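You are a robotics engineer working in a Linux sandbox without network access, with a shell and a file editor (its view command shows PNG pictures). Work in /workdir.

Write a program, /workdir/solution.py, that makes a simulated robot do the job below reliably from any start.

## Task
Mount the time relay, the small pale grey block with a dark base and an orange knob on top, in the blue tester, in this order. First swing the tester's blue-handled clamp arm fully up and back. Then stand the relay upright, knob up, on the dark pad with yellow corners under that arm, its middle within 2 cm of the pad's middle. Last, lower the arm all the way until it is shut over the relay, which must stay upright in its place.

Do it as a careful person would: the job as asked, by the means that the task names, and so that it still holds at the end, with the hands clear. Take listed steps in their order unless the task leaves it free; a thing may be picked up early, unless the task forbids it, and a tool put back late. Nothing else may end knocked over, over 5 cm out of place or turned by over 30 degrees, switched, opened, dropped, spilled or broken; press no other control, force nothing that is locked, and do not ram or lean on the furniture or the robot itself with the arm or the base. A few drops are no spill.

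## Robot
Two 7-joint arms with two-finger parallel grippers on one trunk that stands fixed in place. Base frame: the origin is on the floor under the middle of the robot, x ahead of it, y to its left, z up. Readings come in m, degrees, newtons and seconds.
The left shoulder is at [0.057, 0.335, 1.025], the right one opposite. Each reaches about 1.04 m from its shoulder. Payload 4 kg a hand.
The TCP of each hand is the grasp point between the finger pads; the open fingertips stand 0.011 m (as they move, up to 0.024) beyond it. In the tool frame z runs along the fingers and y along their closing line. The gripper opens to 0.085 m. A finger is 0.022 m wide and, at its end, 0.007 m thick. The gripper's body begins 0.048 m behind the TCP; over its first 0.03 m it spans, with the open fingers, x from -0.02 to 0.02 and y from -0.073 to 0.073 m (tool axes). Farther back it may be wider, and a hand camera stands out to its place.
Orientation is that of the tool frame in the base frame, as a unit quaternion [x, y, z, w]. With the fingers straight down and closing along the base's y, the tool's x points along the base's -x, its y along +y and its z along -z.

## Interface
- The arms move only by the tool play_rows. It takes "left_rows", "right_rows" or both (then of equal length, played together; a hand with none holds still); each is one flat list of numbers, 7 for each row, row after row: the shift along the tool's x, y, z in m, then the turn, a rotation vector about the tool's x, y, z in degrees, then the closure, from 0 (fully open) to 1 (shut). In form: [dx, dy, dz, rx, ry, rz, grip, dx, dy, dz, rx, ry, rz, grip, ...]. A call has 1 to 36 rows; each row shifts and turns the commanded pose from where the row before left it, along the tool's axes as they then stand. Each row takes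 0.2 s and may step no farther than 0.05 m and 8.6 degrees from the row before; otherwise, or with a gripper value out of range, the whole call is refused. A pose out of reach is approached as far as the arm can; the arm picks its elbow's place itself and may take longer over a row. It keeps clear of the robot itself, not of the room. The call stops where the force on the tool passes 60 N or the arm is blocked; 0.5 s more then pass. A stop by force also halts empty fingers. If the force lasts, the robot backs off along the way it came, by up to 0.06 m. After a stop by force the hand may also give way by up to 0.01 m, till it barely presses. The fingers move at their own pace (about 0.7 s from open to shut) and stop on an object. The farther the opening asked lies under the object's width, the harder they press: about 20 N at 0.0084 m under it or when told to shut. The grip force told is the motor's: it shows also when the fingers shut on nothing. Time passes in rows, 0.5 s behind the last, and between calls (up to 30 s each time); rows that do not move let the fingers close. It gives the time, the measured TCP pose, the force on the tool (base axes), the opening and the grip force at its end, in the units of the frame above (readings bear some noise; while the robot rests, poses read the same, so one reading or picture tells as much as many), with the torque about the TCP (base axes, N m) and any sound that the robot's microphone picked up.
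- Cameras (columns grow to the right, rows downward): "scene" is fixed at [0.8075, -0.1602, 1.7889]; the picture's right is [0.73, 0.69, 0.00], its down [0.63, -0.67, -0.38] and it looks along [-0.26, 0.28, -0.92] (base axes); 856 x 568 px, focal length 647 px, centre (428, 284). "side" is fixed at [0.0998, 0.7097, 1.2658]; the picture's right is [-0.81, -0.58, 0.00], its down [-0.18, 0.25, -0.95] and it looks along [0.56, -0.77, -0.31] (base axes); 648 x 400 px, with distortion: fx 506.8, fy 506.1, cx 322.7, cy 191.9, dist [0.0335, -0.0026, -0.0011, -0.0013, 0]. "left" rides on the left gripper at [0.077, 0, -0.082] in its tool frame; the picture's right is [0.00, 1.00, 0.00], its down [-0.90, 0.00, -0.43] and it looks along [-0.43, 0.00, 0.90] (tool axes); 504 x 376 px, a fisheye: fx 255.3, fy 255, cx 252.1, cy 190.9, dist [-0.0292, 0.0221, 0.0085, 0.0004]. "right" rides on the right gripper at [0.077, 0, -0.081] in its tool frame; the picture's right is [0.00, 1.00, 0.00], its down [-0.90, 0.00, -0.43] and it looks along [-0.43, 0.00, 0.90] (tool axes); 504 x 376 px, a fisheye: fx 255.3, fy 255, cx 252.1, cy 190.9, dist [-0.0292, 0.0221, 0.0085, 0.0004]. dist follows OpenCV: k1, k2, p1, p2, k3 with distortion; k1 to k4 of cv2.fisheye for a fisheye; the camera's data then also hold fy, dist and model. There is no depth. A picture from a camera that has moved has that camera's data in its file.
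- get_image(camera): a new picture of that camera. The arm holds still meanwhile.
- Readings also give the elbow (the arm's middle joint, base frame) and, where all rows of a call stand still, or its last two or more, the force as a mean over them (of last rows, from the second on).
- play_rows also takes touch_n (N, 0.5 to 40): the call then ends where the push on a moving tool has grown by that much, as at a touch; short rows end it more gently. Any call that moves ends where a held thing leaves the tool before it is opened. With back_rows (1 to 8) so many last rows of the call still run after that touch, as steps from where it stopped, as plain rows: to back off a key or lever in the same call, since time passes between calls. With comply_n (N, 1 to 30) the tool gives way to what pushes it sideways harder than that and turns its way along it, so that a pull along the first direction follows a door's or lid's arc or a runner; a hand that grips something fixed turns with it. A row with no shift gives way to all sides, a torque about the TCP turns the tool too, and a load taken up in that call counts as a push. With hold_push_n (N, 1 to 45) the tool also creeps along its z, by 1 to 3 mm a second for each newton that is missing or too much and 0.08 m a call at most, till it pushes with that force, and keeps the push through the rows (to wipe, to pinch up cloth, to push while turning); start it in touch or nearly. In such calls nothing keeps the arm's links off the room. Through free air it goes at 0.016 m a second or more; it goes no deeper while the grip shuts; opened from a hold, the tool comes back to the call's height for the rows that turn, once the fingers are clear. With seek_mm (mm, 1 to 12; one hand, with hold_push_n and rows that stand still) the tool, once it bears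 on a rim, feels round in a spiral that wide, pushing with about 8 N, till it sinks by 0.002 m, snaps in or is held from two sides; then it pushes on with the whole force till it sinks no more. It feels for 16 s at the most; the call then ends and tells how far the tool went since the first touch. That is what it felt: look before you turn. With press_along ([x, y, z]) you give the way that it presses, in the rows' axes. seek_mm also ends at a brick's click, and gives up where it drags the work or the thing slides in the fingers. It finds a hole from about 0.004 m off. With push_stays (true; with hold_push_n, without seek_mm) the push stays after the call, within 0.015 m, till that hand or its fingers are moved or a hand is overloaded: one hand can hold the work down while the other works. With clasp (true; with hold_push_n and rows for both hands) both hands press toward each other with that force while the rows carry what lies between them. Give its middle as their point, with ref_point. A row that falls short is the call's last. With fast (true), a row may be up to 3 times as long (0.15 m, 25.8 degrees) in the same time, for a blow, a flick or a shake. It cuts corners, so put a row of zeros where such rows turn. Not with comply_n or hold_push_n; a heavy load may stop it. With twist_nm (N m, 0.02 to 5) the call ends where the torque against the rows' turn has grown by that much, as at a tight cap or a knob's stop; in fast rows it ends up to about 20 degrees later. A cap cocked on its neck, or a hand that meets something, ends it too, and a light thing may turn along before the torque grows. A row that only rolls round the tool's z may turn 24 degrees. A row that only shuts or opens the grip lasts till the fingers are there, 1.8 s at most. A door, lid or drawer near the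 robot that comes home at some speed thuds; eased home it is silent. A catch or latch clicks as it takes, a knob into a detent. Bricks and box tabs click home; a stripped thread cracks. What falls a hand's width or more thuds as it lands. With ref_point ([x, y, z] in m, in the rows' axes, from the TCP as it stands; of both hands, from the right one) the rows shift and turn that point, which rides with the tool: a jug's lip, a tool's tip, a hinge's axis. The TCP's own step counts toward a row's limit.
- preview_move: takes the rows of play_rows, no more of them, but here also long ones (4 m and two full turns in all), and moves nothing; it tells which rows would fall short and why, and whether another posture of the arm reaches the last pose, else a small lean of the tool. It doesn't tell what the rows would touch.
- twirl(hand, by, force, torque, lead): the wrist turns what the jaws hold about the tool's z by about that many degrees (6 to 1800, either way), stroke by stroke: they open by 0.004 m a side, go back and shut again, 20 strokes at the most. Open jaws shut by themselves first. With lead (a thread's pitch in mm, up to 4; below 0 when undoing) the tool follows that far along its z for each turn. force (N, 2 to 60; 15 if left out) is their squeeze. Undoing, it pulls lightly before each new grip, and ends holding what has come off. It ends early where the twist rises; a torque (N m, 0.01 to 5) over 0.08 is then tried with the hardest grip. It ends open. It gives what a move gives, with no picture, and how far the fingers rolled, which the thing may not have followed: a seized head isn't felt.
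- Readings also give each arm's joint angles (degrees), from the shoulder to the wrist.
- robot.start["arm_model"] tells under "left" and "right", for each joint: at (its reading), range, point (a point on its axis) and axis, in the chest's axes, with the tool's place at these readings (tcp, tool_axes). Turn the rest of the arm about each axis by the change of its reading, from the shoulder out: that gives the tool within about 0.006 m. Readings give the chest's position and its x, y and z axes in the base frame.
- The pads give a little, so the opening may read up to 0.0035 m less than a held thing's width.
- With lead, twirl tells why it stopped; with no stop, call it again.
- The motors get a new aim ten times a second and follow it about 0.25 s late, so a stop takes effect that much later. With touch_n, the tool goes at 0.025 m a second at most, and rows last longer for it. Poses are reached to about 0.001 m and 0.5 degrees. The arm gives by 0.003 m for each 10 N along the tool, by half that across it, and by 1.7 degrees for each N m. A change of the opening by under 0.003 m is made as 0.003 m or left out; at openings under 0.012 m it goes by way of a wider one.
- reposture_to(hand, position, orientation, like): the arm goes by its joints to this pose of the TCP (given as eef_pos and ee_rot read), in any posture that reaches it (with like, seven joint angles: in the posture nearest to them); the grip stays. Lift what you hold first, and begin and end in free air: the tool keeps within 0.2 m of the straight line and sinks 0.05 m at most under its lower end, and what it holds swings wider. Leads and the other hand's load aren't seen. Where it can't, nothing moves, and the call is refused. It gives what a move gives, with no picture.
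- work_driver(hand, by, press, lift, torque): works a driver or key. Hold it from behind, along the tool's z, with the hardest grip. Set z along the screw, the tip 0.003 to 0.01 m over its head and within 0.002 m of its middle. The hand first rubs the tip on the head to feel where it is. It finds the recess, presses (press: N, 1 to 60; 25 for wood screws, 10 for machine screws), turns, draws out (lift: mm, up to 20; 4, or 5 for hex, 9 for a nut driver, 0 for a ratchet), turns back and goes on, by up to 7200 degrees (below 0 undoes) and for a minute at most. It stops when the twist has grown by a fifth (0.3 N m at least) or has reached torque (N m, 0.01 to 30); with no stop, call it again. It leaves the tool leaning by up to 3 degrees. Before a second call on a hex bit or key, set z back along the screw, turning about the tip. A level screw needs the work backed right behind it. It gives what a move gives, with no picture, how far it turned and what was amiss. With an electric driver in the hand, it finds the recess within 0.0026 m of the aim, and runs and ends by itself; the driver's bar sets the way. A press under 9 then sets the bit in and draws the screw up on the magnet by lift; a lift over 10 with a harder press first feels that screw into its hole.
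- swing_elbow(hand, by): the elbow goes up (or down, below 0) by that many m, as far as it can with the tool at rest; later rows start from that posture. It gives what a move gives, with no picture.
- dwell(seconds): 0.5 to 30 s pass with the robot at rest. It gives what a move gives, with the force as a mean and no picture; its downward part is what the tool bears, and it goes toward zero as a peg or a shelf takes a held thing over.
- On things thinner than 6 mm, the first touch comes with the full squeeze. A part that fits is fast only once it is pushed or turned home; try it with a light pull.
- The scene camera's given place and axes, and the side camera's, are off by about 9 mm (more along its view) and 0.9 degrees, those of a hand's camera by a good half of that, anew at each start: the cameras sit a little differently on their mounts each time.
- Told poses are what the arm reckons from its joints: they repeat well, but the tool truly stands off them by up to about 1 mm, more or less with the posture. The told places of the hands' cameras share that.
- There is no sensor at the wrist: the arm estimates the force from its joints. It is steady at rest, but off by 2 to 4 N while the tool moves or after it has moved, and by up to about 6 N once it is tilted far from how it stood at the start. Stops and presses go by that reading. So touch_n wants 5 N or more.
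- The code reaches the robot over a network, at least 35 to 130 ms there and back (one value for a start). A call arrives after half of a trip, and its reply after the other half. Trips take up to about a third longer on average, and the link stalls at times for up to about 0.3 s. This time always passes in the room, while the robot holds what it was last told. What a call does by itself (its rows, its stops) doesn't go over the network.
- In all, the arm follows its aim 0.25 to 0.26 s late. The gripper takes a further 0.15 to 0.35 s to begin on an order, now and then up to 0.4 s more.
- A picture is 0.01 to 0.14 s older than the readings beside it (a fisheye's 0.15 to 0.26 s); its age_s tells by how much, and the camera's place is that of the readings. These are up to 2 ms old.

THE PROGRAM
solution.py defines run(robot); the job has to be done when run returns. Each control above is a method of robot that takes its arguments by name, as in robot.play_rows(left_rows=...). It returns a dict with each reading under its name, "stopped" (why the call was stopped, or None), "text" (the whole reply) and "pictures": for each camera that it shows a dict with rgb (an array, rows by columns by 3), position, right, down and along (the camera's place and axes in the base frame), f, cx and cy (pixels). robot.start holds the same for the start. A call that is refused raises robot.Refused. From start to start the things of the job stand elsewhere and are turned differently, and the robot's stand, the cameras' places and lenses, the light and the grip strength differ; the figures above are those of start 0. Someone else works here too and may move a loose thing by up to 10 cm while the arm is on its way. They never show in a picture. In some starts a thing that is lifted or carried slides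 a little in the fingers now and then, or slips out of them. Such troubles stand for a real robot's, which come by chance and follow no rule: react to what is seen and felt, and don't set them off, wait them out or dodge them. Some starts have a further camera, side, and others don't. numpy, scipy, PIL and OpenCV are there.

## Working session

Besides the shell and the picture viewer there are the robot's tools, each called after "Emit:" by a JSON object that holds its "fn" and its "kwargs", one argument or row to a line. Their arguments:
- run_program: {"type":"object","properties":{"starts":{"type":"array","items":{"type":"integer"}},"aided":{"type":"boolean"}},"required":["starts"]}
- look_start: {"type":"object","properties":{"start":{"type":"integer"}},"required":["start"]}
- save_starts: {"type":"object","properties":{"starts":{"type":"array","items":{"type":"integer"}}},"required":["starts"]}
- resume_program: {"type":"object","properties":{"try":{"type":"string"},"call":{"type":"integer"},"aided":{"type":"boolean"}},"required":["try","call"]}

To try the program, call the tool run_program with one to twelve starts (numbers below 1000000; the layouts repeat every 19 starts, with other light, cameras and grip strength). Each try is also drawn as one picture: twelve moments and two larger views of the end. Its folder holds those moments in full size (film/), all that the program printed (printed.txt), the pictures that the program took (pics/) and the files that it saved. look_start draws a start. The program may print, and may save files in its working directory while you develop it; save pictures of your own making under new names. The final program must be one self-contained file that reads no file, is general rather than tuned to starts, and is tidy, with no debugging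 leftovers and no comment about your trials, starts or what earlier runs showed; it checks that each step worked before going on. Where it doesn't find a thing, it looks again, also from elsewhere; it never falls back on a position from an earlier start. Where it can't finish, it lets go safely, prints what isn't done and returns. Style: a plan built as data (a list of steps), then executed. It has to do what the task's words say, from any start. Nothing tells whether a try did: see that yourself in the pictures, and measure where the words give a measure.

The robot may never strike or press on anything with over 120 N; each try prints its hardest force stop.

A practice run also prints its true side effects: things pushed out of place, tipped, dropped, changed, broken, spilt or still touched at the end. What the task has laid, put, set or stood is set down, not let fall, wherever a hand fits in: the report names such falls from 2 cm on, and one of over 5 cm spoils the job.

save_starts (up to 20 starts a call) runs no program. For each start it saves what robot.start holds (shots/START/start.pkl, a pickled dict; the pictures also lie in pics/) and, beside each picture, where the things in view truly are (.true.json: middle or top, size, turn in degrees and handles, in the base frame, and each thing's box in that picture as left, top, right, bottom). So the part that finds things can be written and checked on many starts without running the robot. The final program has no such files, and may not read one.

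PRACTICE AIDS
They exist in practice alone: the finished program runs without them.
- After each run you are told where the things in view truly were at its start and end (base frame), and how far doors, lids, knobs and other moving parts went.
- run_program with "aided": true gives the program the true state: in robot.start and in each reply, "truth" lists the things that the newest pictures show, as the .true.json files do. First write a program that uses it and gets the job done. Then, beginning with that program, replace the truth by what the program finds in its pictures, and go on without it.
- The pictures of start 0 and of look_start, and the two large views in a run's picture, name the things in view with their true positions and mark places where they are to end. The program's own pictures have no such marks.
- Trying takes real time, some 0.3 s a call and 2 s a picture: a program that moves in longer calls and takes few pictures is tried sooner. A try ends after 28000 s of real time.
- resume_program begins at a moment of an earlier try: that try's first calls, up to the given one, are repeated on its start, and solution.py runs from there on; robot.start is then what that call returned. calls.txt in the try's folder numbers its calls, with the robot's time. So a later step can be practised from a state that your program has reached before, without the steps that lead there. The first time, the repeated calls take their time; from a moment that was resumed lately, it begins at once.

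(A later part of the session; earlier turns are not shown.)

Emit:
{"fn": "run_program", "kwargs": {
  "starts": [400,401,402,403,404,405,406,407,408,409,410,411]
}}

```text
start 400: the program ran to its end; ended at 173 s after 113 calls; force stops 0; side effects: none; picture: runs/021_start400/film.png
truly, at the start (base frame, m): timer tester clamp middle [0.938, -0.046, 0.876], turned to -0.0 degrees (shut 0.0, open 80.0); grey time relay middle [0.784, 0.157, 0.82], turned -95.0 degrees; timer tester pad top [0.9, -0.06, 0.802], turned -90.0 degrees; red voltage regulator knob middle [0.68, 0.32, 0.889], turned to 0.0 degrees (shut 0.0, open 270.0); yellow cam switch knob middle [0.629, -0.381, 0.856], turned to 0.0 degrees (shut 0.0, open 150.0); grey time relay delay dial middle [0.769, 0.159, 0.861], turned to 0.0 degrees (shut 0.0, open 150.0); yellow cam switch middle [0.647, -0.38, 0.817], turned -86.0 degrees; red voltage regulator middle [0.692, 0.321, 0.834], turned -86.0 degrees
truly, at the end (base frame, m): timer tester clamp middle [0.938, -0.046, 0.877], turned to 0.1 degrees (shut 0.0, open 80.0); grey time relay middle [0.901, -0.059, 0.832], turned -90.0 degrees; timer tester pad top [0.9, -0.06, 0.802], turned -90.0 degrees; grey time relay delay dial middle [0.886, -0.059, 0.873], turned to 0.0 degrees (shut 0.0, open 150.0); regulator tester clamp middle [0.969, 0.266, 0.995], turned to 80.0 degrees (shut 0.0, open 80.0); yellow cam switch knob middle [0.629, -0.381, 0.856], turned to 0.0 degrees (shut 0.0, open 150.0); yellow cam switch middle [0.647, -0.38, 0.817], turned -86.0 degrees; red voltage regulator knob middle [0.68, 0.32, 0.889], turned to 0.0 degrees (shut 0.0, open 270.0); grey resistance box ones dial middle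 [0.676, 0.52, 0.856], turned to 0.0 degrees (shut 0.0, open 270.0)
truly, parts that move: timer tester clamp turns from 0 (shut) to 80 (open) degrees: -0 at the start, -0 to 80 on the way, 0.1 at the end; red voltage regulator knob turns from 0 (shut) to 270 (open) degrees: 0 at the start, 0 to 0 on the way, 0 at the end; yellow cam switch knob turns from 0 (shut) to 150 (open) degrees: 0 at the start, 0 to 0 on the way, 0 at the end; grey time relay delay dial turns from 0 (shut) to 150 (open) degrees: 0 at the start, 0 to 0 on the way, 0 at the end; grey resistance box ones dial turns from 0 (shut) to 270 (open) degrees: 0 at the start, 0 to 0 on the way, 0 at the end; regulator tester clamp turns from 0 (shut) to 80 (open) degrees: 80 at the start, 80 to 80 on the way, 80 at the end; timer tester start button slides from 0 (shut) to 3 (open) mm: -0 at the start, -0 to -0 on the way, -0 at the end; black cam switch knob turns from 0 (shut) to 150 (open) degrees: 0 at the start, 0 to 0 on the way, 0 at the end
Could not carry the relay to the pad: stopped in row 16 (right hand): the held thing left the tool; the commanded pose is now the measured one
Could not carry the relay to the pad: stopped in row 21 (right hand): the held thing left the tool; the commanded pose is now the measured one
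The relay stands on the pad and the clamp is shut.

start 401: the program ran to its end; ended at 128 s after 78 calls; force stops 0; side effects: none; picture: runs/021_start401/film.png
truly, at the start (base frame, m): timer tester clamp middle [0.888, 0.003, 0.876], turned to -0.0 degrees (shut 0.0, open 80.0); grey time relay middle [0.735, 0.189, 0.82], turned -95.0 degrees; timer tester pad top [0.85, -0.01, 0.802], turned -90.0 degrees; yellow cam switch knob middle [0.628, -0.157, 0.856], turned to 0.0 degrees (shut 0.0, open 150.0); black cam switch knob middle [0.628, -0.295, 0.856], turned to 0.0 degrees (shut 0.0, open 150.0); yellow cam switch middle [0.646, -0.156, 0.817], turned -86.0 degrees; black cam switch middle [0.646, -0.296, 0.817], turned -93.0 degrees
truly, at the end (base frame, m): timer tester clamp middle [0.888, 0.003, 0.877], turned to 0.0 degrees (shut 0.0, open 80.0); grey time relay middle [0.852, -0.012, 0.832], turned -90.0 degrees; timer tester pad top [0.85, -0.01, 0.802], turned -90.0 degrees; grey time relay delay dial middle [0.837, -0.012, 0.873], turned to 0.0 degrees (shut 0.0, open 150.0); yellow cam switch knob middle [0.628, -0.157, 0.856], turned to 0.0 degrees (shut 0.0, open 150.0); yellow cam switch middle [0.646, -0.156, 0.817], turned -86.0 degrees; black cam switch knob middle [0.628, -0.295, 0.856], turned to 0.0 degrees (shut 0.0, open 150.0); regulator tester clamp middle [0.919, 0.315, 0.995], turned to 80.0 degrees (shut 0.0, open 80.0); black cam switch middle [0.646, -0.296, 0.817], turned -93.0 degrees; red voltage regulator knob middle [0.63, 0.37, 0.889], turned to 0.0 degrees (shut 0.0, open 270.0)
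truly, parts that move: timer tester clamp turns from 0 (shut) to 80 (open) degrees: -0 at the start, -0 to 80 on the way, 0 at the end; yellow cam switch knob turns from 0 (shut) to 150 (open) degrees: 0 at the start, 0 to 0 on the way, 0 at the end; black cam switch knob turns from 0 (shut) to 150 (open) degrees: 0 at the start, 0 to 0 on the way, 0 at the end; grey time relay delay dial turns from 0 (shut) to 150 (open) degrees: 0 at the start, 0 to 0 on the way, 0 at the end; regulator tester clamp turns from 0 (shut) to 80 (open) degrees: 80 at the start, 80 to 80 on the way, 80 at the end; red voltage regulator knob turns from 0 (shut) to 270 (open) degrees: 0 at the start, 0 to 0 on the way, 0 at the end; timer tester start button slides from 0 (shut) to 3 (open) mm: -0 at the start, -0 to -0 on the way, -0 at the end; timer tester power switch turns from 0 (shut) to 50 (open) degrees: -0 at the start, -0 to -0 on the way, -0 at the end
The relay stands on the pad and the clamp is shut.

start 402: the program ran to its end; ended at 145 s after 87 calls; force stops 0; side effects: none; picture: runs/021_start402/film.png
truly, at the start (base frame, m): timer tester clamp middle [0.938, 0.053, 0.876], turned to -0.0 degrees (shut 0.0, open 80.0); grey time relay middle [0.716, -0.044, 0.82], turned -95.0 degrees; timer tester pad top [0.9, 0.04, 0.802], turned -90.0 degrees
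truly, at the end (base frame, m): timer tester clamp middle [0.938, 0.053, 0.877], turned to 0.0 degrees (shut 0.0, open 80.0); grey time relay middle [0.901, 0.04, 0.832], turned -90.0 degrees; timer tester pad top [0.9, 0.04, 0.802], turned -90.0 degrees; grey time relay delay dial middle [0.886, 0.04, 0.873], turned to 0.0 degrees (shut 0.0, open 150.0); regulator tester clamp middle [0.969, 0.365, 0.995], turned to 80.0 degrees (shut 0.0, open 80.0); yellow cam switch knob middle [0.729, -0.281, 0.856], turned to 0.0 degrees (shut 0.0, open 150.0); yellow cam switch middle [0.747, -0.28, 0.817], turned -86.0 degrees; red voltage regulator knob middle [0.68, 0.42, 0.889], turned to 0.0 degrees (shut 0.0, open 270.0)
truly, parts that move: timer tester clamp turns from 0 (shut) to 80 (open) degrees: -0 at the start, -0 to 80 on the way, 0 at the end; grey time relay delay dial turns from 0 (shut) to 150 (open) degrees: 0 at the start, 0 to 0 on the way, 0 at the end; regulator tester clamp turns from 0 (shut) to 80 (open) degrees: 80 at the start, 80 to 80 on the way, 80 at the end; red voltage regulator knob turns from 0 (shut) to 270 (open) degrees: 0 at the start, 0 to 0 on the way, 0 at the end; yellow cam switch knob turns from 0 (shut) to 150 (open) degrees: 0 at the start, 0 to 0 on the way, 0 at the end; timer tester start button slides from 0 (shut) to 3 (open) mm: -0 at the start, -0 to -0 on the way, -0 at the end; timer tester power switch turns from 0 (shut) to 50 (open) degrees: -0 at the start, -0 to -0 on the way, -0 at the end; regulator tester power switch turns from 0 (shut) to 50 (open) degrees: -0 at the start, -0 to -0 on the way, -0 at the end
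Could not grip the relay: the relay is no longer where it was
The relay stands on the pad and the clamp is shut.

start 403: the program ran to its end; ended at 139 s after 91 calls; force stops 0; side effects: none; picture: runs/021_start403/film.png
truly, at the start (base frame, m): timer tester clamp middle [0.838, -0.046, 0.876], turned to -0.0 degrees (shut 0.0, open 80.0); grey time relay middle [0.604, -0.106, 0.82], turned -95.0 degrees; timer tester pad top [0.8, -0.06, 0.802], turned -90.0 degrees; yellow cam switch knob middle [0.578, -0.287, 0.856], turned to 0.0 degrees (shut 0.0, open 150.0); grey time relay delay dial middle [0.589, -0.104, 0.861], turned to 0.0 degrees (shut 0.0, open 150.0); black cam switch knob middle [0.578, -0.425, 0.856], turned to 0.0 degrees (shut 0.0, open 150.0); yellow cam switch middle [0.596, -0.286, 0.817], turned -86.0 degrees; red voltage regulator knob middle [0.58, 0.32, 0.889], turned to 0.0 degrees (shut 0.0, open 270.0); black cam switch middle [0.596, -0.426, 0.817], turned -93.0 degrees
truly, at the end (base frame, m): timer tester clamp middle [0.838, -0.046, 0.877], turned to 0.0 degrees (shut 0.0, open 80.0); grey time relay middle [0.8, -0.06, 0.832], turned -90.0 degrees; timer tester pad top [0.8, -0.06, 0.802], turned -90.0 degrees; grey time relay delay dial middle [0.785, -0.06, 0.873], turned to 0.0 degrees (shut 0.0, open 150.0); yellow cam switch knob middle [0.578, -0.287, 0.856], turned to 0.0 degrees (shut 0.0, open 150.0); yellow cam switch middle [0.596, -0.286, 0.817], turned -86.0 degrees; red voltage regulator knob middle [0.58, 0.32, 0.889], turned to 0.0 degrees (shut 0.0, open 270.0); grey resistance box ones dial middle [0.576, 0.52, 0.856], turned to 0.0 degrees (shut 0.0, open 270.0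); regulator tester clamp middle [0.869, 0.266, 0.995], turned to 80.0 degrees (shut 0.0, open 80.0); grey resistance box tens dial middle [0.579, 0.574, 0.856], turned to 210.0 degrees (shut 0.0, open 270.0); grey resistance box hundreds dial middle [0.581, 0.627, 0.856], turned to 120.0 degrees (shut 0.0, open 270.0); red voltage regulator middle [0.592, 0.321, 0.834], turned -86.0 degrees; black cam switch knob middle [0.578, -0.425, 0.856], turned to 0.0 degrees (shut 0.0, open 150.0); grey resistance box thousands dial middle [0.584, 0.681, 0.856], turned to 0.0 degrees (shut 0.0, open 270.0); grey resistance box middle [0.59, 0.6, 0.822], turned -93.0 degrees
truly, parts that move: timer tester clamp turns from 0 (shut) to 80 (open) degrees: -0 at the start, -0 to 80 on the way, 0 at the end; yellow cam switch knob turns from 0 (shut) to 150 (open) degrees: 0 at the start, 0 to 0 on the way, 0 at the end; grey time relay delay dial turns from 0 (shut) to 150 (open) degrees: 0 at the start, 0 to 0 on the way, 0 at the end; black cam switch knob turns from 0 (shut) to 150 (open) degrees: 0 at the start, 0 to 0 on the way, 0 at the end; red voltage regulator knob turns from 0 (shut) to 270 (open) degrees: 0 at the start, 0 to 0 on the way, 0 at the end; grey resistance box ones dial turns from 0 (shut) to 270 (open) degrees: 0 at the start, 0 to 0 on the way, 0 at the end; grey resistance box tens dial turns from 0 (shut) to 270 (open) degrees: 210 at the start, 210 to 210 on the way, 210 at the end; grey resistance box hundreds dial turns from 0 (shut) to 270 (open) degrees: 120 at the start, 120 to 120 on the way, 120 at the end
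Could not grip the relay: the relay is no longer where it was
The relay stands on the pad and the clamp is shut.

start 404: the program ran to its end; ended at 131 s after 87 calls; force stops 0; side effects: none; picture: runs/021_start404/film.png
truly, at the start (base frame, m): timer tester clamp middle [0.838, -0.047, 0.876], turned to -0.0 degrees (shut 0.0, open 80.0); grey time relay middle [0.566, 0.008, 0.82], turned -95.0 degrees; timer tester pad top [0.8, -0.06, 0.802], turned -90.0 degrees; grey time relay delay dial middle [0.551, 0.01, 0.861], turned to 0.0 degrees (shut 0.0, open 150.0); yellow cam switch knob middle [0.578, -0.243, 0.856], turned to 0.0 degrees (shut 0.0, open 150.0); red voltage regulator knob middle [0.58, 0.32, 0.889], turned to 0.0 degrees (shut 0.0, open 270.0); yellow cam switch middle [0.596, -0.242, 0.817], turned -86.0 degrees
truly, at the end (base frame, m): timer tester clamp middle [0.838, -0.047, 0.877], turned to 0.0 degrees (shut 0.0, open 80.0); grey time relay middle [0.801, -0.059, 0.832], turned -90.0 degrees; timer tester pad top [0.8, -0.06, 0.802], turned -90.0 degrees; grey time relay delay dial middle [0.786, -0.059, 0.873], turned to 0.0 degrees (shut 0.0, open 150.0); yellow cam switch knob middle [0.578, -0.243, 0.856], turned to 0.0 degrees (shut 0.0, open 150.0); yellow cam switch middle [0.596, -0.242, 0.817], turned -86.0 degrees; red voltage regulator knob middle [0.58, 0.32, 0.889], turned to 0.0 degrees (shut 0.0, open 270.0); grey resistance box ones dial middle [0.576, 0.52, 0.856], turned to 0.0 degrees (shut 0.0, open 270.0); regulator tester clamp middle [0.869, 0.265, 0.995], turned to 80.0 degrees (shut 0.0, open 80.0); grey resistance box tens dial middle [0.579, 0.573, 0.856], turned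 to 210.0 degrees (shut 0.0, open 270.0); black cam switch knob middle [0.578, -0.381, 0.856], turned to 0.0 degrees (shut 0.0, open 150.0); grey resistance box hundreds dial middle [0.582, 0.627, 0.856], turned to 120.0 degrees (shut 0.0, open 270.0); black cam switch middle [0.596, -0.382, 0.817], turned -93.0 degrees; red voltage regulator middle [0.592, 0.321, 0.834], turned -86.0 degrees; grey resistance box thousands dial middle [0.584, 0.681, 0.856], turned to 0.0 degrees (shut 0.0, open 270.0); grey resistance box middle [0.59, 0.6, 0.822], turned -93.0 degrees
truly, parts that move: timer tester clamp turns from 0 (shut) to 80 (open) degrees: -0 at the start, -0 to 80 on the way, 0 at the end; grey time relay delay dial turns from 0 (shut) to 150 (open) degrees: 0 at the start, 0 to 0 on the way, 0 at the end; yellow cam switch knob turns from 0 (shut) to 150 (open) degrees: 0 at the start, 0 to 0 on the way, 0 at the end; red voltage regulator knob turns from 0 (shut) to 270 (open) degrees: 0 at the start, 0 to 0 on the way, 0 at the end; grey resistance box ones dial turns from 0 (shut) to 270 (open) degrees: 0 at the start, 0 to 0 on the way, 0 at the end; grey resistance box tens dial turns from 0 (shut) to 270 (open) degrees: 210 at the start, 210 to 210 on the way, 210 at the end; grey resistance box hundreds dial turns from 0 (shut) to 270 (open) degrees: 120 at the start, 120 to 120 on the way, 120 at the end; grey resistance box thousands dial turns from 0 (shut) to 270 (open) degrees: 0 at the start, 0 to 0 on the way, 0 at the end
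Could not grip the relay: the relay is no longer where it was
The relay stands on the pad and the clamp is shut.

start 405: the program ran to its end; ended at 154 s after 96 calls; force stops 0; side effects: none; picture: runs/021_start405/film.png
truly, at the start (base frame, m): timer tester clamp middle [0.888, 0.003, 0.876], turned to -0.0 degrees (shut 0.0, open 80.0); grey time relay middle [0.745, 0.171, 0.82], turned -95.0 degrees; timer tester pad top [0.85, -0.01, 0.802], turned -90.0 degrees; yellow cam switch knob middle [0.628, -0.171, 0.856], turned to 0.0 degrees (shut 0.0, open 150.0); black cam switch knob middle [0.628, -0.309, 0.856], turned to 0.0 degrees (shut 0.0, open 150.0); yellow cam switch middle [0.646, -0.17, 0.817], turned -86.0 degrees; black cam switch middle [0.646, -0.31, 0.817], turned -93.0 degrees
truly, at the end (base frame, m): timer tester clamp middle [0.888, 0.003, 0.877], turned to 0.0 degrees (shut 0.0, open 80.0); grey time relay middle [0.852, -0.01, 0.832], turned -91.0 degrees; timer tester pad top [0.85, -0.01, 0.802], turned -90.0 degrees; grey time relay delay dial middle [0.837, -0.01, 0.873], turned to 0.0 degrees (shut 0.0, open 150.0); yellow cam switch knob middle [0.628, -0.171, 0.856], turned to 0.0 degrees (shut 0.0, open 150.0); yellow cam switch middle [0.646, -0.17, 0.817], turned -86.0 degrees; regulator tester clamp middle [0.919, 0.315, 0.995], turned to 80.0 degrees (shut 0.0, open 80.0); black cam switch knob middle [0.628, -0.309, 0.856], turned to 0.0 degrees (shut 0.0, open 150.0); black cam switch middle [0.646, -0.31, 0.817], turned -93.0 degrees; red voltage regulator knob middle [0.63, 0.37, 0.889], turned to 0.0 degrees (shut 0.0, open 270.0)
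truly, parts that move: timer tester clamp turns from 0 (shut) to 80 (open) degrees: -0 at the start, -0 to 80 on the way, 0 at the end; yellow cam switch knob turns from 0 (shut) to 150 (open) degrees: 0 at the start, 0 to 0 on the way, 0 at the end; black cam switch knob turns from 0 (shut) to 150 (open) degrees: 0 at the start, 0 to 0 on the way, 0 at the end; grey time relay delay dial turns from 0 (shut) to 150 (open) degrees: 0 at the start, 0 to 0 on the way, 0 at the end; regulator tester clamp turns from 0 (shut) to 80 (open) degrees: 80 at the start, 80 to 80 on the way, 80 at the end; red voltage regulator knob turns from 0 (shut) to 270 (open) degrees: 0 at the start, 0 to 0 on the way, 0 at the end; timer tester start button slides from 0 (shut) to 3 (open) mm: -0 at the start, -0 to -0 on the way, -0 at the end; timer tester power switch turns from 0 (shut) to 50 (open) degrees: -0 at the start, -0 to -0 on the way, -0 at the end
Could not carry the relay to the pad: stopped in row 7 (left hand): the held thing left the tool; the commanded pose is now the measured one
The relay stands on the pad and the clamp is shut.

start 406: the program ran to its end; ended at 148 s after 98 calls; force stops 0; side effects: none; picture: runs/021_start406/film.png
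truly, at the start (base frame, m): timer tester clamp middle [0.838, 0.003, 0.876], turned to -0.0 degrees (shut 0.0, open 80.0); grey time relay middle [0.619, 0.098, 0.82], turned -95.0 degrees; timer tester pad top [0.8, -0.01, 0.802], turned -90.0 degrees; yellow cam switch knob middle [0.578, -0.2, 0.856], turned to 0.0 degrees (shut 0.0, open 150.0); yellow cam switch middle [0.596, -0.199, 0.817], turned -86.0 degrees; grey time relay delay dial middle [0.604, 0.1, 0.861], turned to 0.0 degrees (shut 0.0, open 150.0); black cam switch knob middle [0.578, -0.338, 0.856], turned to 0.0 degrees (shut 0.0, open 150.0)
truly, at the end (base frame, m): timer tester clamp middle [0.838, 0.003, 0.877], turned to 0.0 degrees (shut 0.0, open 80.0); grey time relay middle [0.8, -0.01, 0.832], turned -91.0 degrees; timer tester pad top [0.8, -0.01, 0.802], turned -90.0 degrees; grey time relay delay dial middle [0.785, -0.009, 0.873], turned to 0.0 degrees (shut 0.0, open 150.0); yellow cam switch knob middle [0.578, -0.2, 0.856], turned to 0.0 degrees (shut 0.0, open 150.0); yellow cam switch middle [0.596, -0.199, 0.817], turned -86.0 degrees; regulator tester clamp middle [0.869, 0.315, 0.995], turned to 80.0 degrees (shut 0.0, open 80.0); black cam switch knob middle [0.578, -0.338, 0.856], turned to 0.0 degrees (shut 0.0, open 150.0); black cam switch middle [0.596, -0.339, 0.817], turned -93.0 degrees; red voltage regulator knob middle [0.58, 0.37, 0.889], turned to 0.0 degrees (shut 0.0, open 270.0)
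truly, parts that move: timer tester clamp turns from 0 (shut) to 80 (open) degrees: -0 at the start, -0 to 80 on the way, 0 at the end; yellow cam switch knob turns from 0 (shut) to 150 (open) degrees: 0 at the start, 0 to 0 on the way, 0 at the end; grey time relay delay dial turns from 0 (shut) to 150 (open) degrees: 0 at the start, 0 to 0 on the way, 0 at the end; black cam switch knob turns from 0 (shut) to 150 (open) degrees: 0 at the start, 0 to 0 on the way, 0 at the end; regulator tester clamp turns from 0 (shut) to 80 (open) degrees: 80 at the start, 80 to 80 on the way, 80 at the end; red voltage regulator knob turns from 0 (shut) to 270 (open) degrees: 0 at the start, 0 to 0 on the way, 0 at the end; timer tester start button slides from 0 (shut) to 3 (open) mm: -0 at the start, -0 to -0 on the way, -0 at the end; timer tester power switch turns from 0 (shut) to 50 (open) degrees: -0 at the start, -0 to -0 on the way, -0 at the end
Could not carry the relay to the pad: the relay slipped out of the fingers
The relay stands on the pad and the clamp is shut.

start 407: the program ran to its end; ended at 126 s after 78 calls; force stops 0; side effects: none; picture: runs/021_start407/film.png
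truly, at the start (base frame, m): timer tester clamp middle [0.888, -0.047, 0.876], turned to -0.0 degrees (shut 0.0, open 80.0); grey time relay middle [0.619, 0.084, 0.82], turned -95.0 degrees; timer tester pad top [0.85, -0.06, 0.802], turned -90.0 degrees; grey time relay delay dial middle [0.604, 0.086, 0.861], turned to 0.0 degrees (shut 0.0, open 150.0)
truly, at the end (base frame, m): timer tester clamp middle [0.888, -0.047, 0.877], turned to 0.0 degrees (shut 0.0, open 80.0); grey time relay middle [0.85, -0.062, 0.832], turned -90.0 degrees; timer tester pad top [0.85, -0.06, 0.802], turned -90.0 degrees; grey time relay delay dial middle [0.835, -0.062, 0.873], turned to 0.0 degrees (shut 0.0, open 150.0); yellow cam switch knob middle [0.628, -0.29, 0.856], turned to 0.0 degrees (shut 0.0, open 150.0); yellow cam switch middle [0.646, -0.289, 0.817], turned -86.0 degrees; regulator tester clamp middle [0.919, 0.265, 0.995], turned to 80.0 degrees (shut 0.0, open 80.0); red voltage regulator knob middle [0.63, 0.32, 0.889], turned to 0.0 degrees (shut 0.0, open 270.0); grey resistance box ones dial middle [0.626, 0.52, 0.856], turned to 0.0 degrees (shut 0.0, open 270.0); grey resistance box tens dial middle [0.629, 0.573, 0.856], turned to 210.0 degrees (shut 0.0, open 270.0); black cam switch knob middle [0.628, -0.428, 0.856], turned to 0.0 degrees (shut 0.0, open 150.0); grey resistance box hundreds dial middle [0.632, 0.627, 0.856], turned to 120.0 degrees (shut 0.0, open 270.0)
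truly, parts that move: timer tester clamp turns from 0 (shut) to 80 (open) degrees: -0 at the start, -0 to 80 on the way, 0 at the end; grey time relay delay dial turns from 0 (shut) to 150 (open) degrees: 0 at the start, 0 to 0 on the way, 0 at the end; red voltage regulator knob turns from 0 (shut) to 270 (open) degrees: 0 at the start, 0 to 0 on the way, 0 at the end; grey resistance box ones dial turns from 0 (shut) to 270 (open) degrees: 0 at the start, 0 to 0 on the way, 0 at the end; grey resistance box tens dial turns from 0 (shut) to 270 (open) degrees: 210 at the start, 210 to 210 on the way, 210 at the end; grey resistance box hundreds dial turns from 0 (shut) to 270 (open) degrees: 120 at the start, 120 to 120 on the way, 120 at the end; yellow cam switch knob turns from 0 (shut) to 150 (open) degrees: 0 at the start, 0 to 0 on the way, 0 at the end; black cam switch knob turns from 0 (shut) to 150 (open) degrees: 0 at the start, 0 to 0 on the way, 0 at the end
The relay stands on the pad and the clamp is shut.

start 408: the program ran to its end; ended at 132 s after 78 calls; force stops 0; side effects: none; picture: runs/021_start408/film.png
truly, at the start (base frame, m): timer tester clamp middle [0.938, 0.003, 0.876], turned to -0.0 degrees (shut 0.0, open 80.0); grey time relay middle [0.784, 0.184, 0.82], turned -95.0 degrees; timer tester pad top [0.9, -0.01, 0.802], turned -90.0 degrees
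truly, at the end (base frame, m): timer tester clamp middle [0.938, 0.003, 0.877], turned to 0.0 degrees (shut 0.0, open 80.0); grey time relay middle [0.901, -0.008, 0.832], turned -90.0 degrees; timer tester pad top [0.9, -0.01, 0.802], turned -90.0 degrees; grey time relay delay dial middle [0.886, -0.009, 0.873], turned to 0.0 degrees (shut 0.0, open 150.0); regulator tester clamp middle [0.969, 0.315, 0.995], turned to 80.0 degrees (shut 0.0, open 80.0); yellow cam switch knob middle [0.721, -0.331, 0.856], turned to 0.0 degrees (shut 0.0, open 150.0); yellow cam switch middle [0.739, -0.33, 0.817], turned -86.0 degrees; red voltage regulator knob middle [0.68, 0.37, 0.889], turned to 0.0 degrees (shut 0.0, open 270.0)
truly, parts that move: timer tester clamp turns from 0 (shut) to 80 (open) degrees: -0 at the start, -0 to 80 on the way, 0 at the end; grey time relay delay dial turns from 0 (shut) to 150 (open) degrees: 0 at the start, 0 to 0 on the way, 0 at the end; regulator tester clamp turns from 0 (shut) to 80 (open) degrees: 80 at the start, 80 to 80 on the way, 80 at the end; yellow cam switch knob turns from 0 (shut) to 150 (open) degrees: 0 at the start, 0 to 0 on the way, 0 at the end; red voltage regulator knob turns from 0 (shut) to 270 (open) degrees: 0 at the start, 0 to 0 on the way, 0 at the end; timer tester start button slides from 0 (shut) to 3 (open) mm: -0 at the start, -0 to -0 on the way, -0 at the end; timer tester power switch turns from 0 (shut) to 50 (open) degrees: -0 at the start, -0 to -0 on the way, -0 at the end; regulator tester power switch turns from 0 (shut) to 50 (open) degrees: -0 at the start, -0 to -0 on the way, -0 at the end
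The relay stands on the pad and the clamp is shut.

start 409: the program ran to its end; ended at 143 s after 97 calls; force stops 0; side effects: none; picture: runs/021_start409/film.png
truly, at the start (base frame, m): timer tester clamp middle [0.838, 0.003, 0.876], turned to -0.0 degrees (shut 0.0, open 80.0); grey time relay middle [0.585, 0.049, 0.82], turned -95.0 degrees; timer tester pad top [0.8, -0.01, 0.802], turned -90.0 degrees; yellow cam switch knob middle [0.578, -0.23, 0.856], turned to 0.0 degrees (shut 0.0, open 150.0); yellow cam switch middle [0.596, -0.229, 0.817], turned -86.0 degrees; black cam switch knob middle [0.578, -0.368, 0.856], turned to 0.0 degrees (shut 0.0, open 150.0); grey time relay delay dial middle [0.57, 0.051, 0.861], turned to 0.0 degrees (shut 0.0, open 150.0); black cam switch middle [0.596, -0.369, 0.817], turned -93.0 degrees; red voltage regulator knob middle [0.58, 0.37, 0.889], turned to 0.0 degrees (shut 0.0, open 270.0)
truly, at the end (base frame, m): timer tester clamp middle [0.838, 0.003, 0.877], turned to 0.0 degrees (shut 0.0, open 80.0); grey time relay middle [0.801, -0.01, 0.832], turned -90.0 degrees; timer tester pad top [0.8, -0.01, 0.802], turned -90.0 degrees; grey time relay delay dial middle [0.786, -0.01, 0.873], turned to 0.0 degrees (shut 0.0, open 150.0); yellow cam switch knob middle [0.578, -0.23, 0.856], turned to 0.0 degrees (shut 0.0, open 150.0); yellow cam switch middle [0.596, -0.229, 0.817], turned -86.0 degrees; regulator tester clamp middle [0.869, 0.315, 0.995], turned to 80.0 degrees (shut 0.0, open 80.0); black cam switch knob middle [0.578, -0.368, 0.856], turned to 0.0 degrees (shut 0.0, open 150.0); red voltage regulator knob middle [0.58, 0.37, 0.889], turned to 0.0 degrees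 (shut 0.0, open 270.0); black cam switch middle [0.596, -0.369, 0.817], turned -93.0 degrees
truly, parts that move: timer tester clamp turns from 0 (shut) to 80 (open) degrees: -0 at the start, -0 to 80 on the way, 0 at the end; yellow cam switch knob turns from 0 (shut) to 150 (open) degrees: 0 at the start, 0 to 0 on the way, 0 at the end; black cam switch knob turns from 0 (shut) to 150 (open) degrees: 0 at the start, 0 to 0 on the way, 0 at the end; grey time relay delay dial turns from 0 (shut) to 150 (open) degrees: 0 at the start, 0 to 0 on the way, 0 at the end; red voltage regulator knob turns from 0 (shut) to 270 (open) degrees: 0 at the start, 0 to 0 on the way, 0 at the end; regulator tester clamp turns from 0 (shut) to 80 (open) degrees: 80 at the start, 80 to 80 on the way, 80 at the end; timer tester start button slides from 0 (shut) to 3 (open) mm: -0 at the start, -0 to -0 on the way, -0 at the end; timer tester power switch turns from 0 (shut) to 50 (open) degrees: -0 at the start, -0 to -0 on the way, -0 at the end
Could not carry the relay to the pad: stopped in row 13 (left hand): the held thing left the tool; the commanded pose is now the measured one
The relay stands on the pad and the clamp is shut.

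start 410: the program ran to its end; ended at 167 s after 105 calls; force stops 0; side effects: none; picture: runs/021_start410/film.png
truly, at the start (base frame, m): timer tester clamp middle [0.838, 0.003, 0.876], turned to -0.0 degrees (shut 0.0, open 80.0); grey time relay middle [0.605, -0.067, 0.82], turned -95.0 degrees; timer tester pad top [0.8, -0.01, 0.802], turned -90.0 degrees; red voltage regulator knob middle [0.58, 0.37, 0.889], turned to 0.0 degrees (shut 0.0, open 270.0); red voltage regulator middle [0.592, 0.371, 0.834], turned -86.0 degrees; grey time relay delay dial middle [0.59, -0.065, 0.861], turned to 0.0 degrees (shut 0.0, open 150.0)
truly, at the end (base frame, m): timer tester clamp middle [0.838, 0.003, 0.877], turned to 0.0 degrees (shut 0.0, open 80.0); grey time relay middle [0.802, -0.011, 0.832], turned -91.0 degrees; timer tester pad top [0.8, -0.01, 0.802], turned -90.0 degrees; grey time relay delay dial middle [0.787, -0.011, 0.873], turned to 0.0 degrees (shut 0.0, open 150.0); regulator tester clamp middle [0.869, 0.315, 0.995], turned to 80.0 degrees (shut 0.0, open 80.0); yellow cam switch knob middle [0.609, -0.331, 0.856], turned to 0.0 degrees (shut 0.0, open 150.0); black cam switch knob middle [0.609, -0.469, 0.856], turned to 0.0 degrees (shut 0.0, open 150.0); yellow cam switch middle [0.627, -0.33, 0.817], turned -86.0 degrees; red voltage regulator knob middle [0.58, 0.37, 0.889], turned to 0.0 degrees (shut 0.0, open 270.0); black cam switch middle [0.627, -0.47, 0.817], turned -93.0 degrees
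truly, parts that move: timer tester clamp turns from 0 (shut) to 80 (open) degrees: -0 at the start, -0 to 80 on the way, 0 at the end; red voltage regulator knob turns from 0 (shut) to 270 (open) degrees: 0 at the start, 0 to 0 on the way, 0 at the end; grey time relay delay dial turns from 0 (shut) to 150 (open) degrees: 0 at the start, 0 to 0 on the way, 0 at the end; black cam switch knob turns from 0 (shut) to 150 (open) degrees: 0 at the start, 0 to 0 on the way, 0 at the end; yellow cam switch knob turns from 0 (shut) to 150 (open) degrees: 0 at the start, 0 to 0 on the way, 0 at the end; regulator tester clamp turns from 0 (shut) to 80 (open) degrees: 80 at the start, 80 to 80 on the way, 80 at the end; timer tester start button slides from 0 (shut) to 3 (open) mm: -0 at the start, -0 to -0 on the way, -0 at the end; timer tester power switch turns from 0 (shut) to 50 (open) degrees: -0 at the start, -0 to -0 on the way, -0 at the end
Could not carry the relay to the pad: stopped in row 11 (left hand): the held thing left the tool; the commanded pose is now the measured one
Could not grip the relay: the relay is no longer where it was
The relay stands on the pad and the clamp is shut.

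start 411: the program ran to its end; ended at 123 s after 78 calls; force stops 0; side effects: none; picture: runs/021_start411/film.png
truly, at the start (base frame, m): timer tester clamp middle [0.888, 0.004, 0.876], turned to -0.0 degrees (shut 0.0, open 80.0); grey time relay middle [0.717, 0.126, 0.82], turned -95.0 degrees; timer tester pad top [0.85, -0.01, 0.802], turned -90.0 degrees; yellow cam switch knob middle [0.628, -0.267, 0.856], turned to 0.0 degrees (shut 0.0, open 150.0); yellow cam switch middle [0.646, -0.266, 0.817], turned -86.0 degrees; black cam switch knob middle [0.628, -0.405, 0.856], turned to 0.0 degrees (shut 0.0, open 150.0); black cam switch middle [0.646, -0.406, 0.817], turned -93.0 degrees
truly, at the end (base frame, m): timer tester clamp middle [0.888, 0.004, 0.877], turned to 0.0 degrees (shut 0.0, open 80.0); grey time relay middle [0.851, -0.009, 0.832], turned -90.0 degrees; timer tester pad top [0.85, -0.01, 0.802], turned -90.0 degrees; grey time relay delay dial middle [0.836, -0.009, 0.873], turned to 0.0 degrees (shut 0.0, open 150.0); yellow cam switch knob middle [0.628, -0.267, 0.856], turned to 0.0 degrees (shut 0.0, open 150.0); yellow cam switch middle [0.646, -0.266, 0.817], turned -86.0 degrees; regulator tester clamp middle [0.919, 0.316, 0.995], turned to 80.0 degrees (shut 0.0, open 80.0); black cam switch knob middle [0.628, -0.405, 0.856], turned to 0.0 degrees (shut 0.0, open 150.0); red voltage regulator knob middle [0.63, 0.37, 0.889], turned to 0.0 degrees (shut 0.0, open 270.0)
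truly, parts that move: timer tester clamp turns from 0 (shut) to 80 (open) degrees: -0 at the start, -0 to 80 on the way, 0 at the end; yellow cam switch knob turns from 0 (shut) to 150 (open) degrees: 0 at the start, 0 to 0 on the way, 0 at the end; black cam switch knob turns from 0 (shut) to 150 (open) degrees: 0 at the start, 0 to 0 on the way, 0 at the end; grey time relay delay dial turns from 0 (shut) to 150 (open) degrees: 0 at the start, 0 to 0 on the way, 0 at the end; regulator tester clamp turns from 0 (shut) to 80 (open) degrees: 80 at the start, 80 to 80 on the way, 80 at the end; red voltage regulator knob turns from 0 (shut) to 270 (open) degrees: 0 at the start, 0 to 0 on the way, 0 at the end; timer tester start button slides from 0 (shut) to 3 (open) mm: -0 at the start, -0 to -0 on the way, -0 at the end; timer tester power switch turns from 0 (shut) to 50 (open) degrees: -0 at the start, -0 to -0 on the way, -0 at the end
The relay stands on the pad and the clamp is shut.
```

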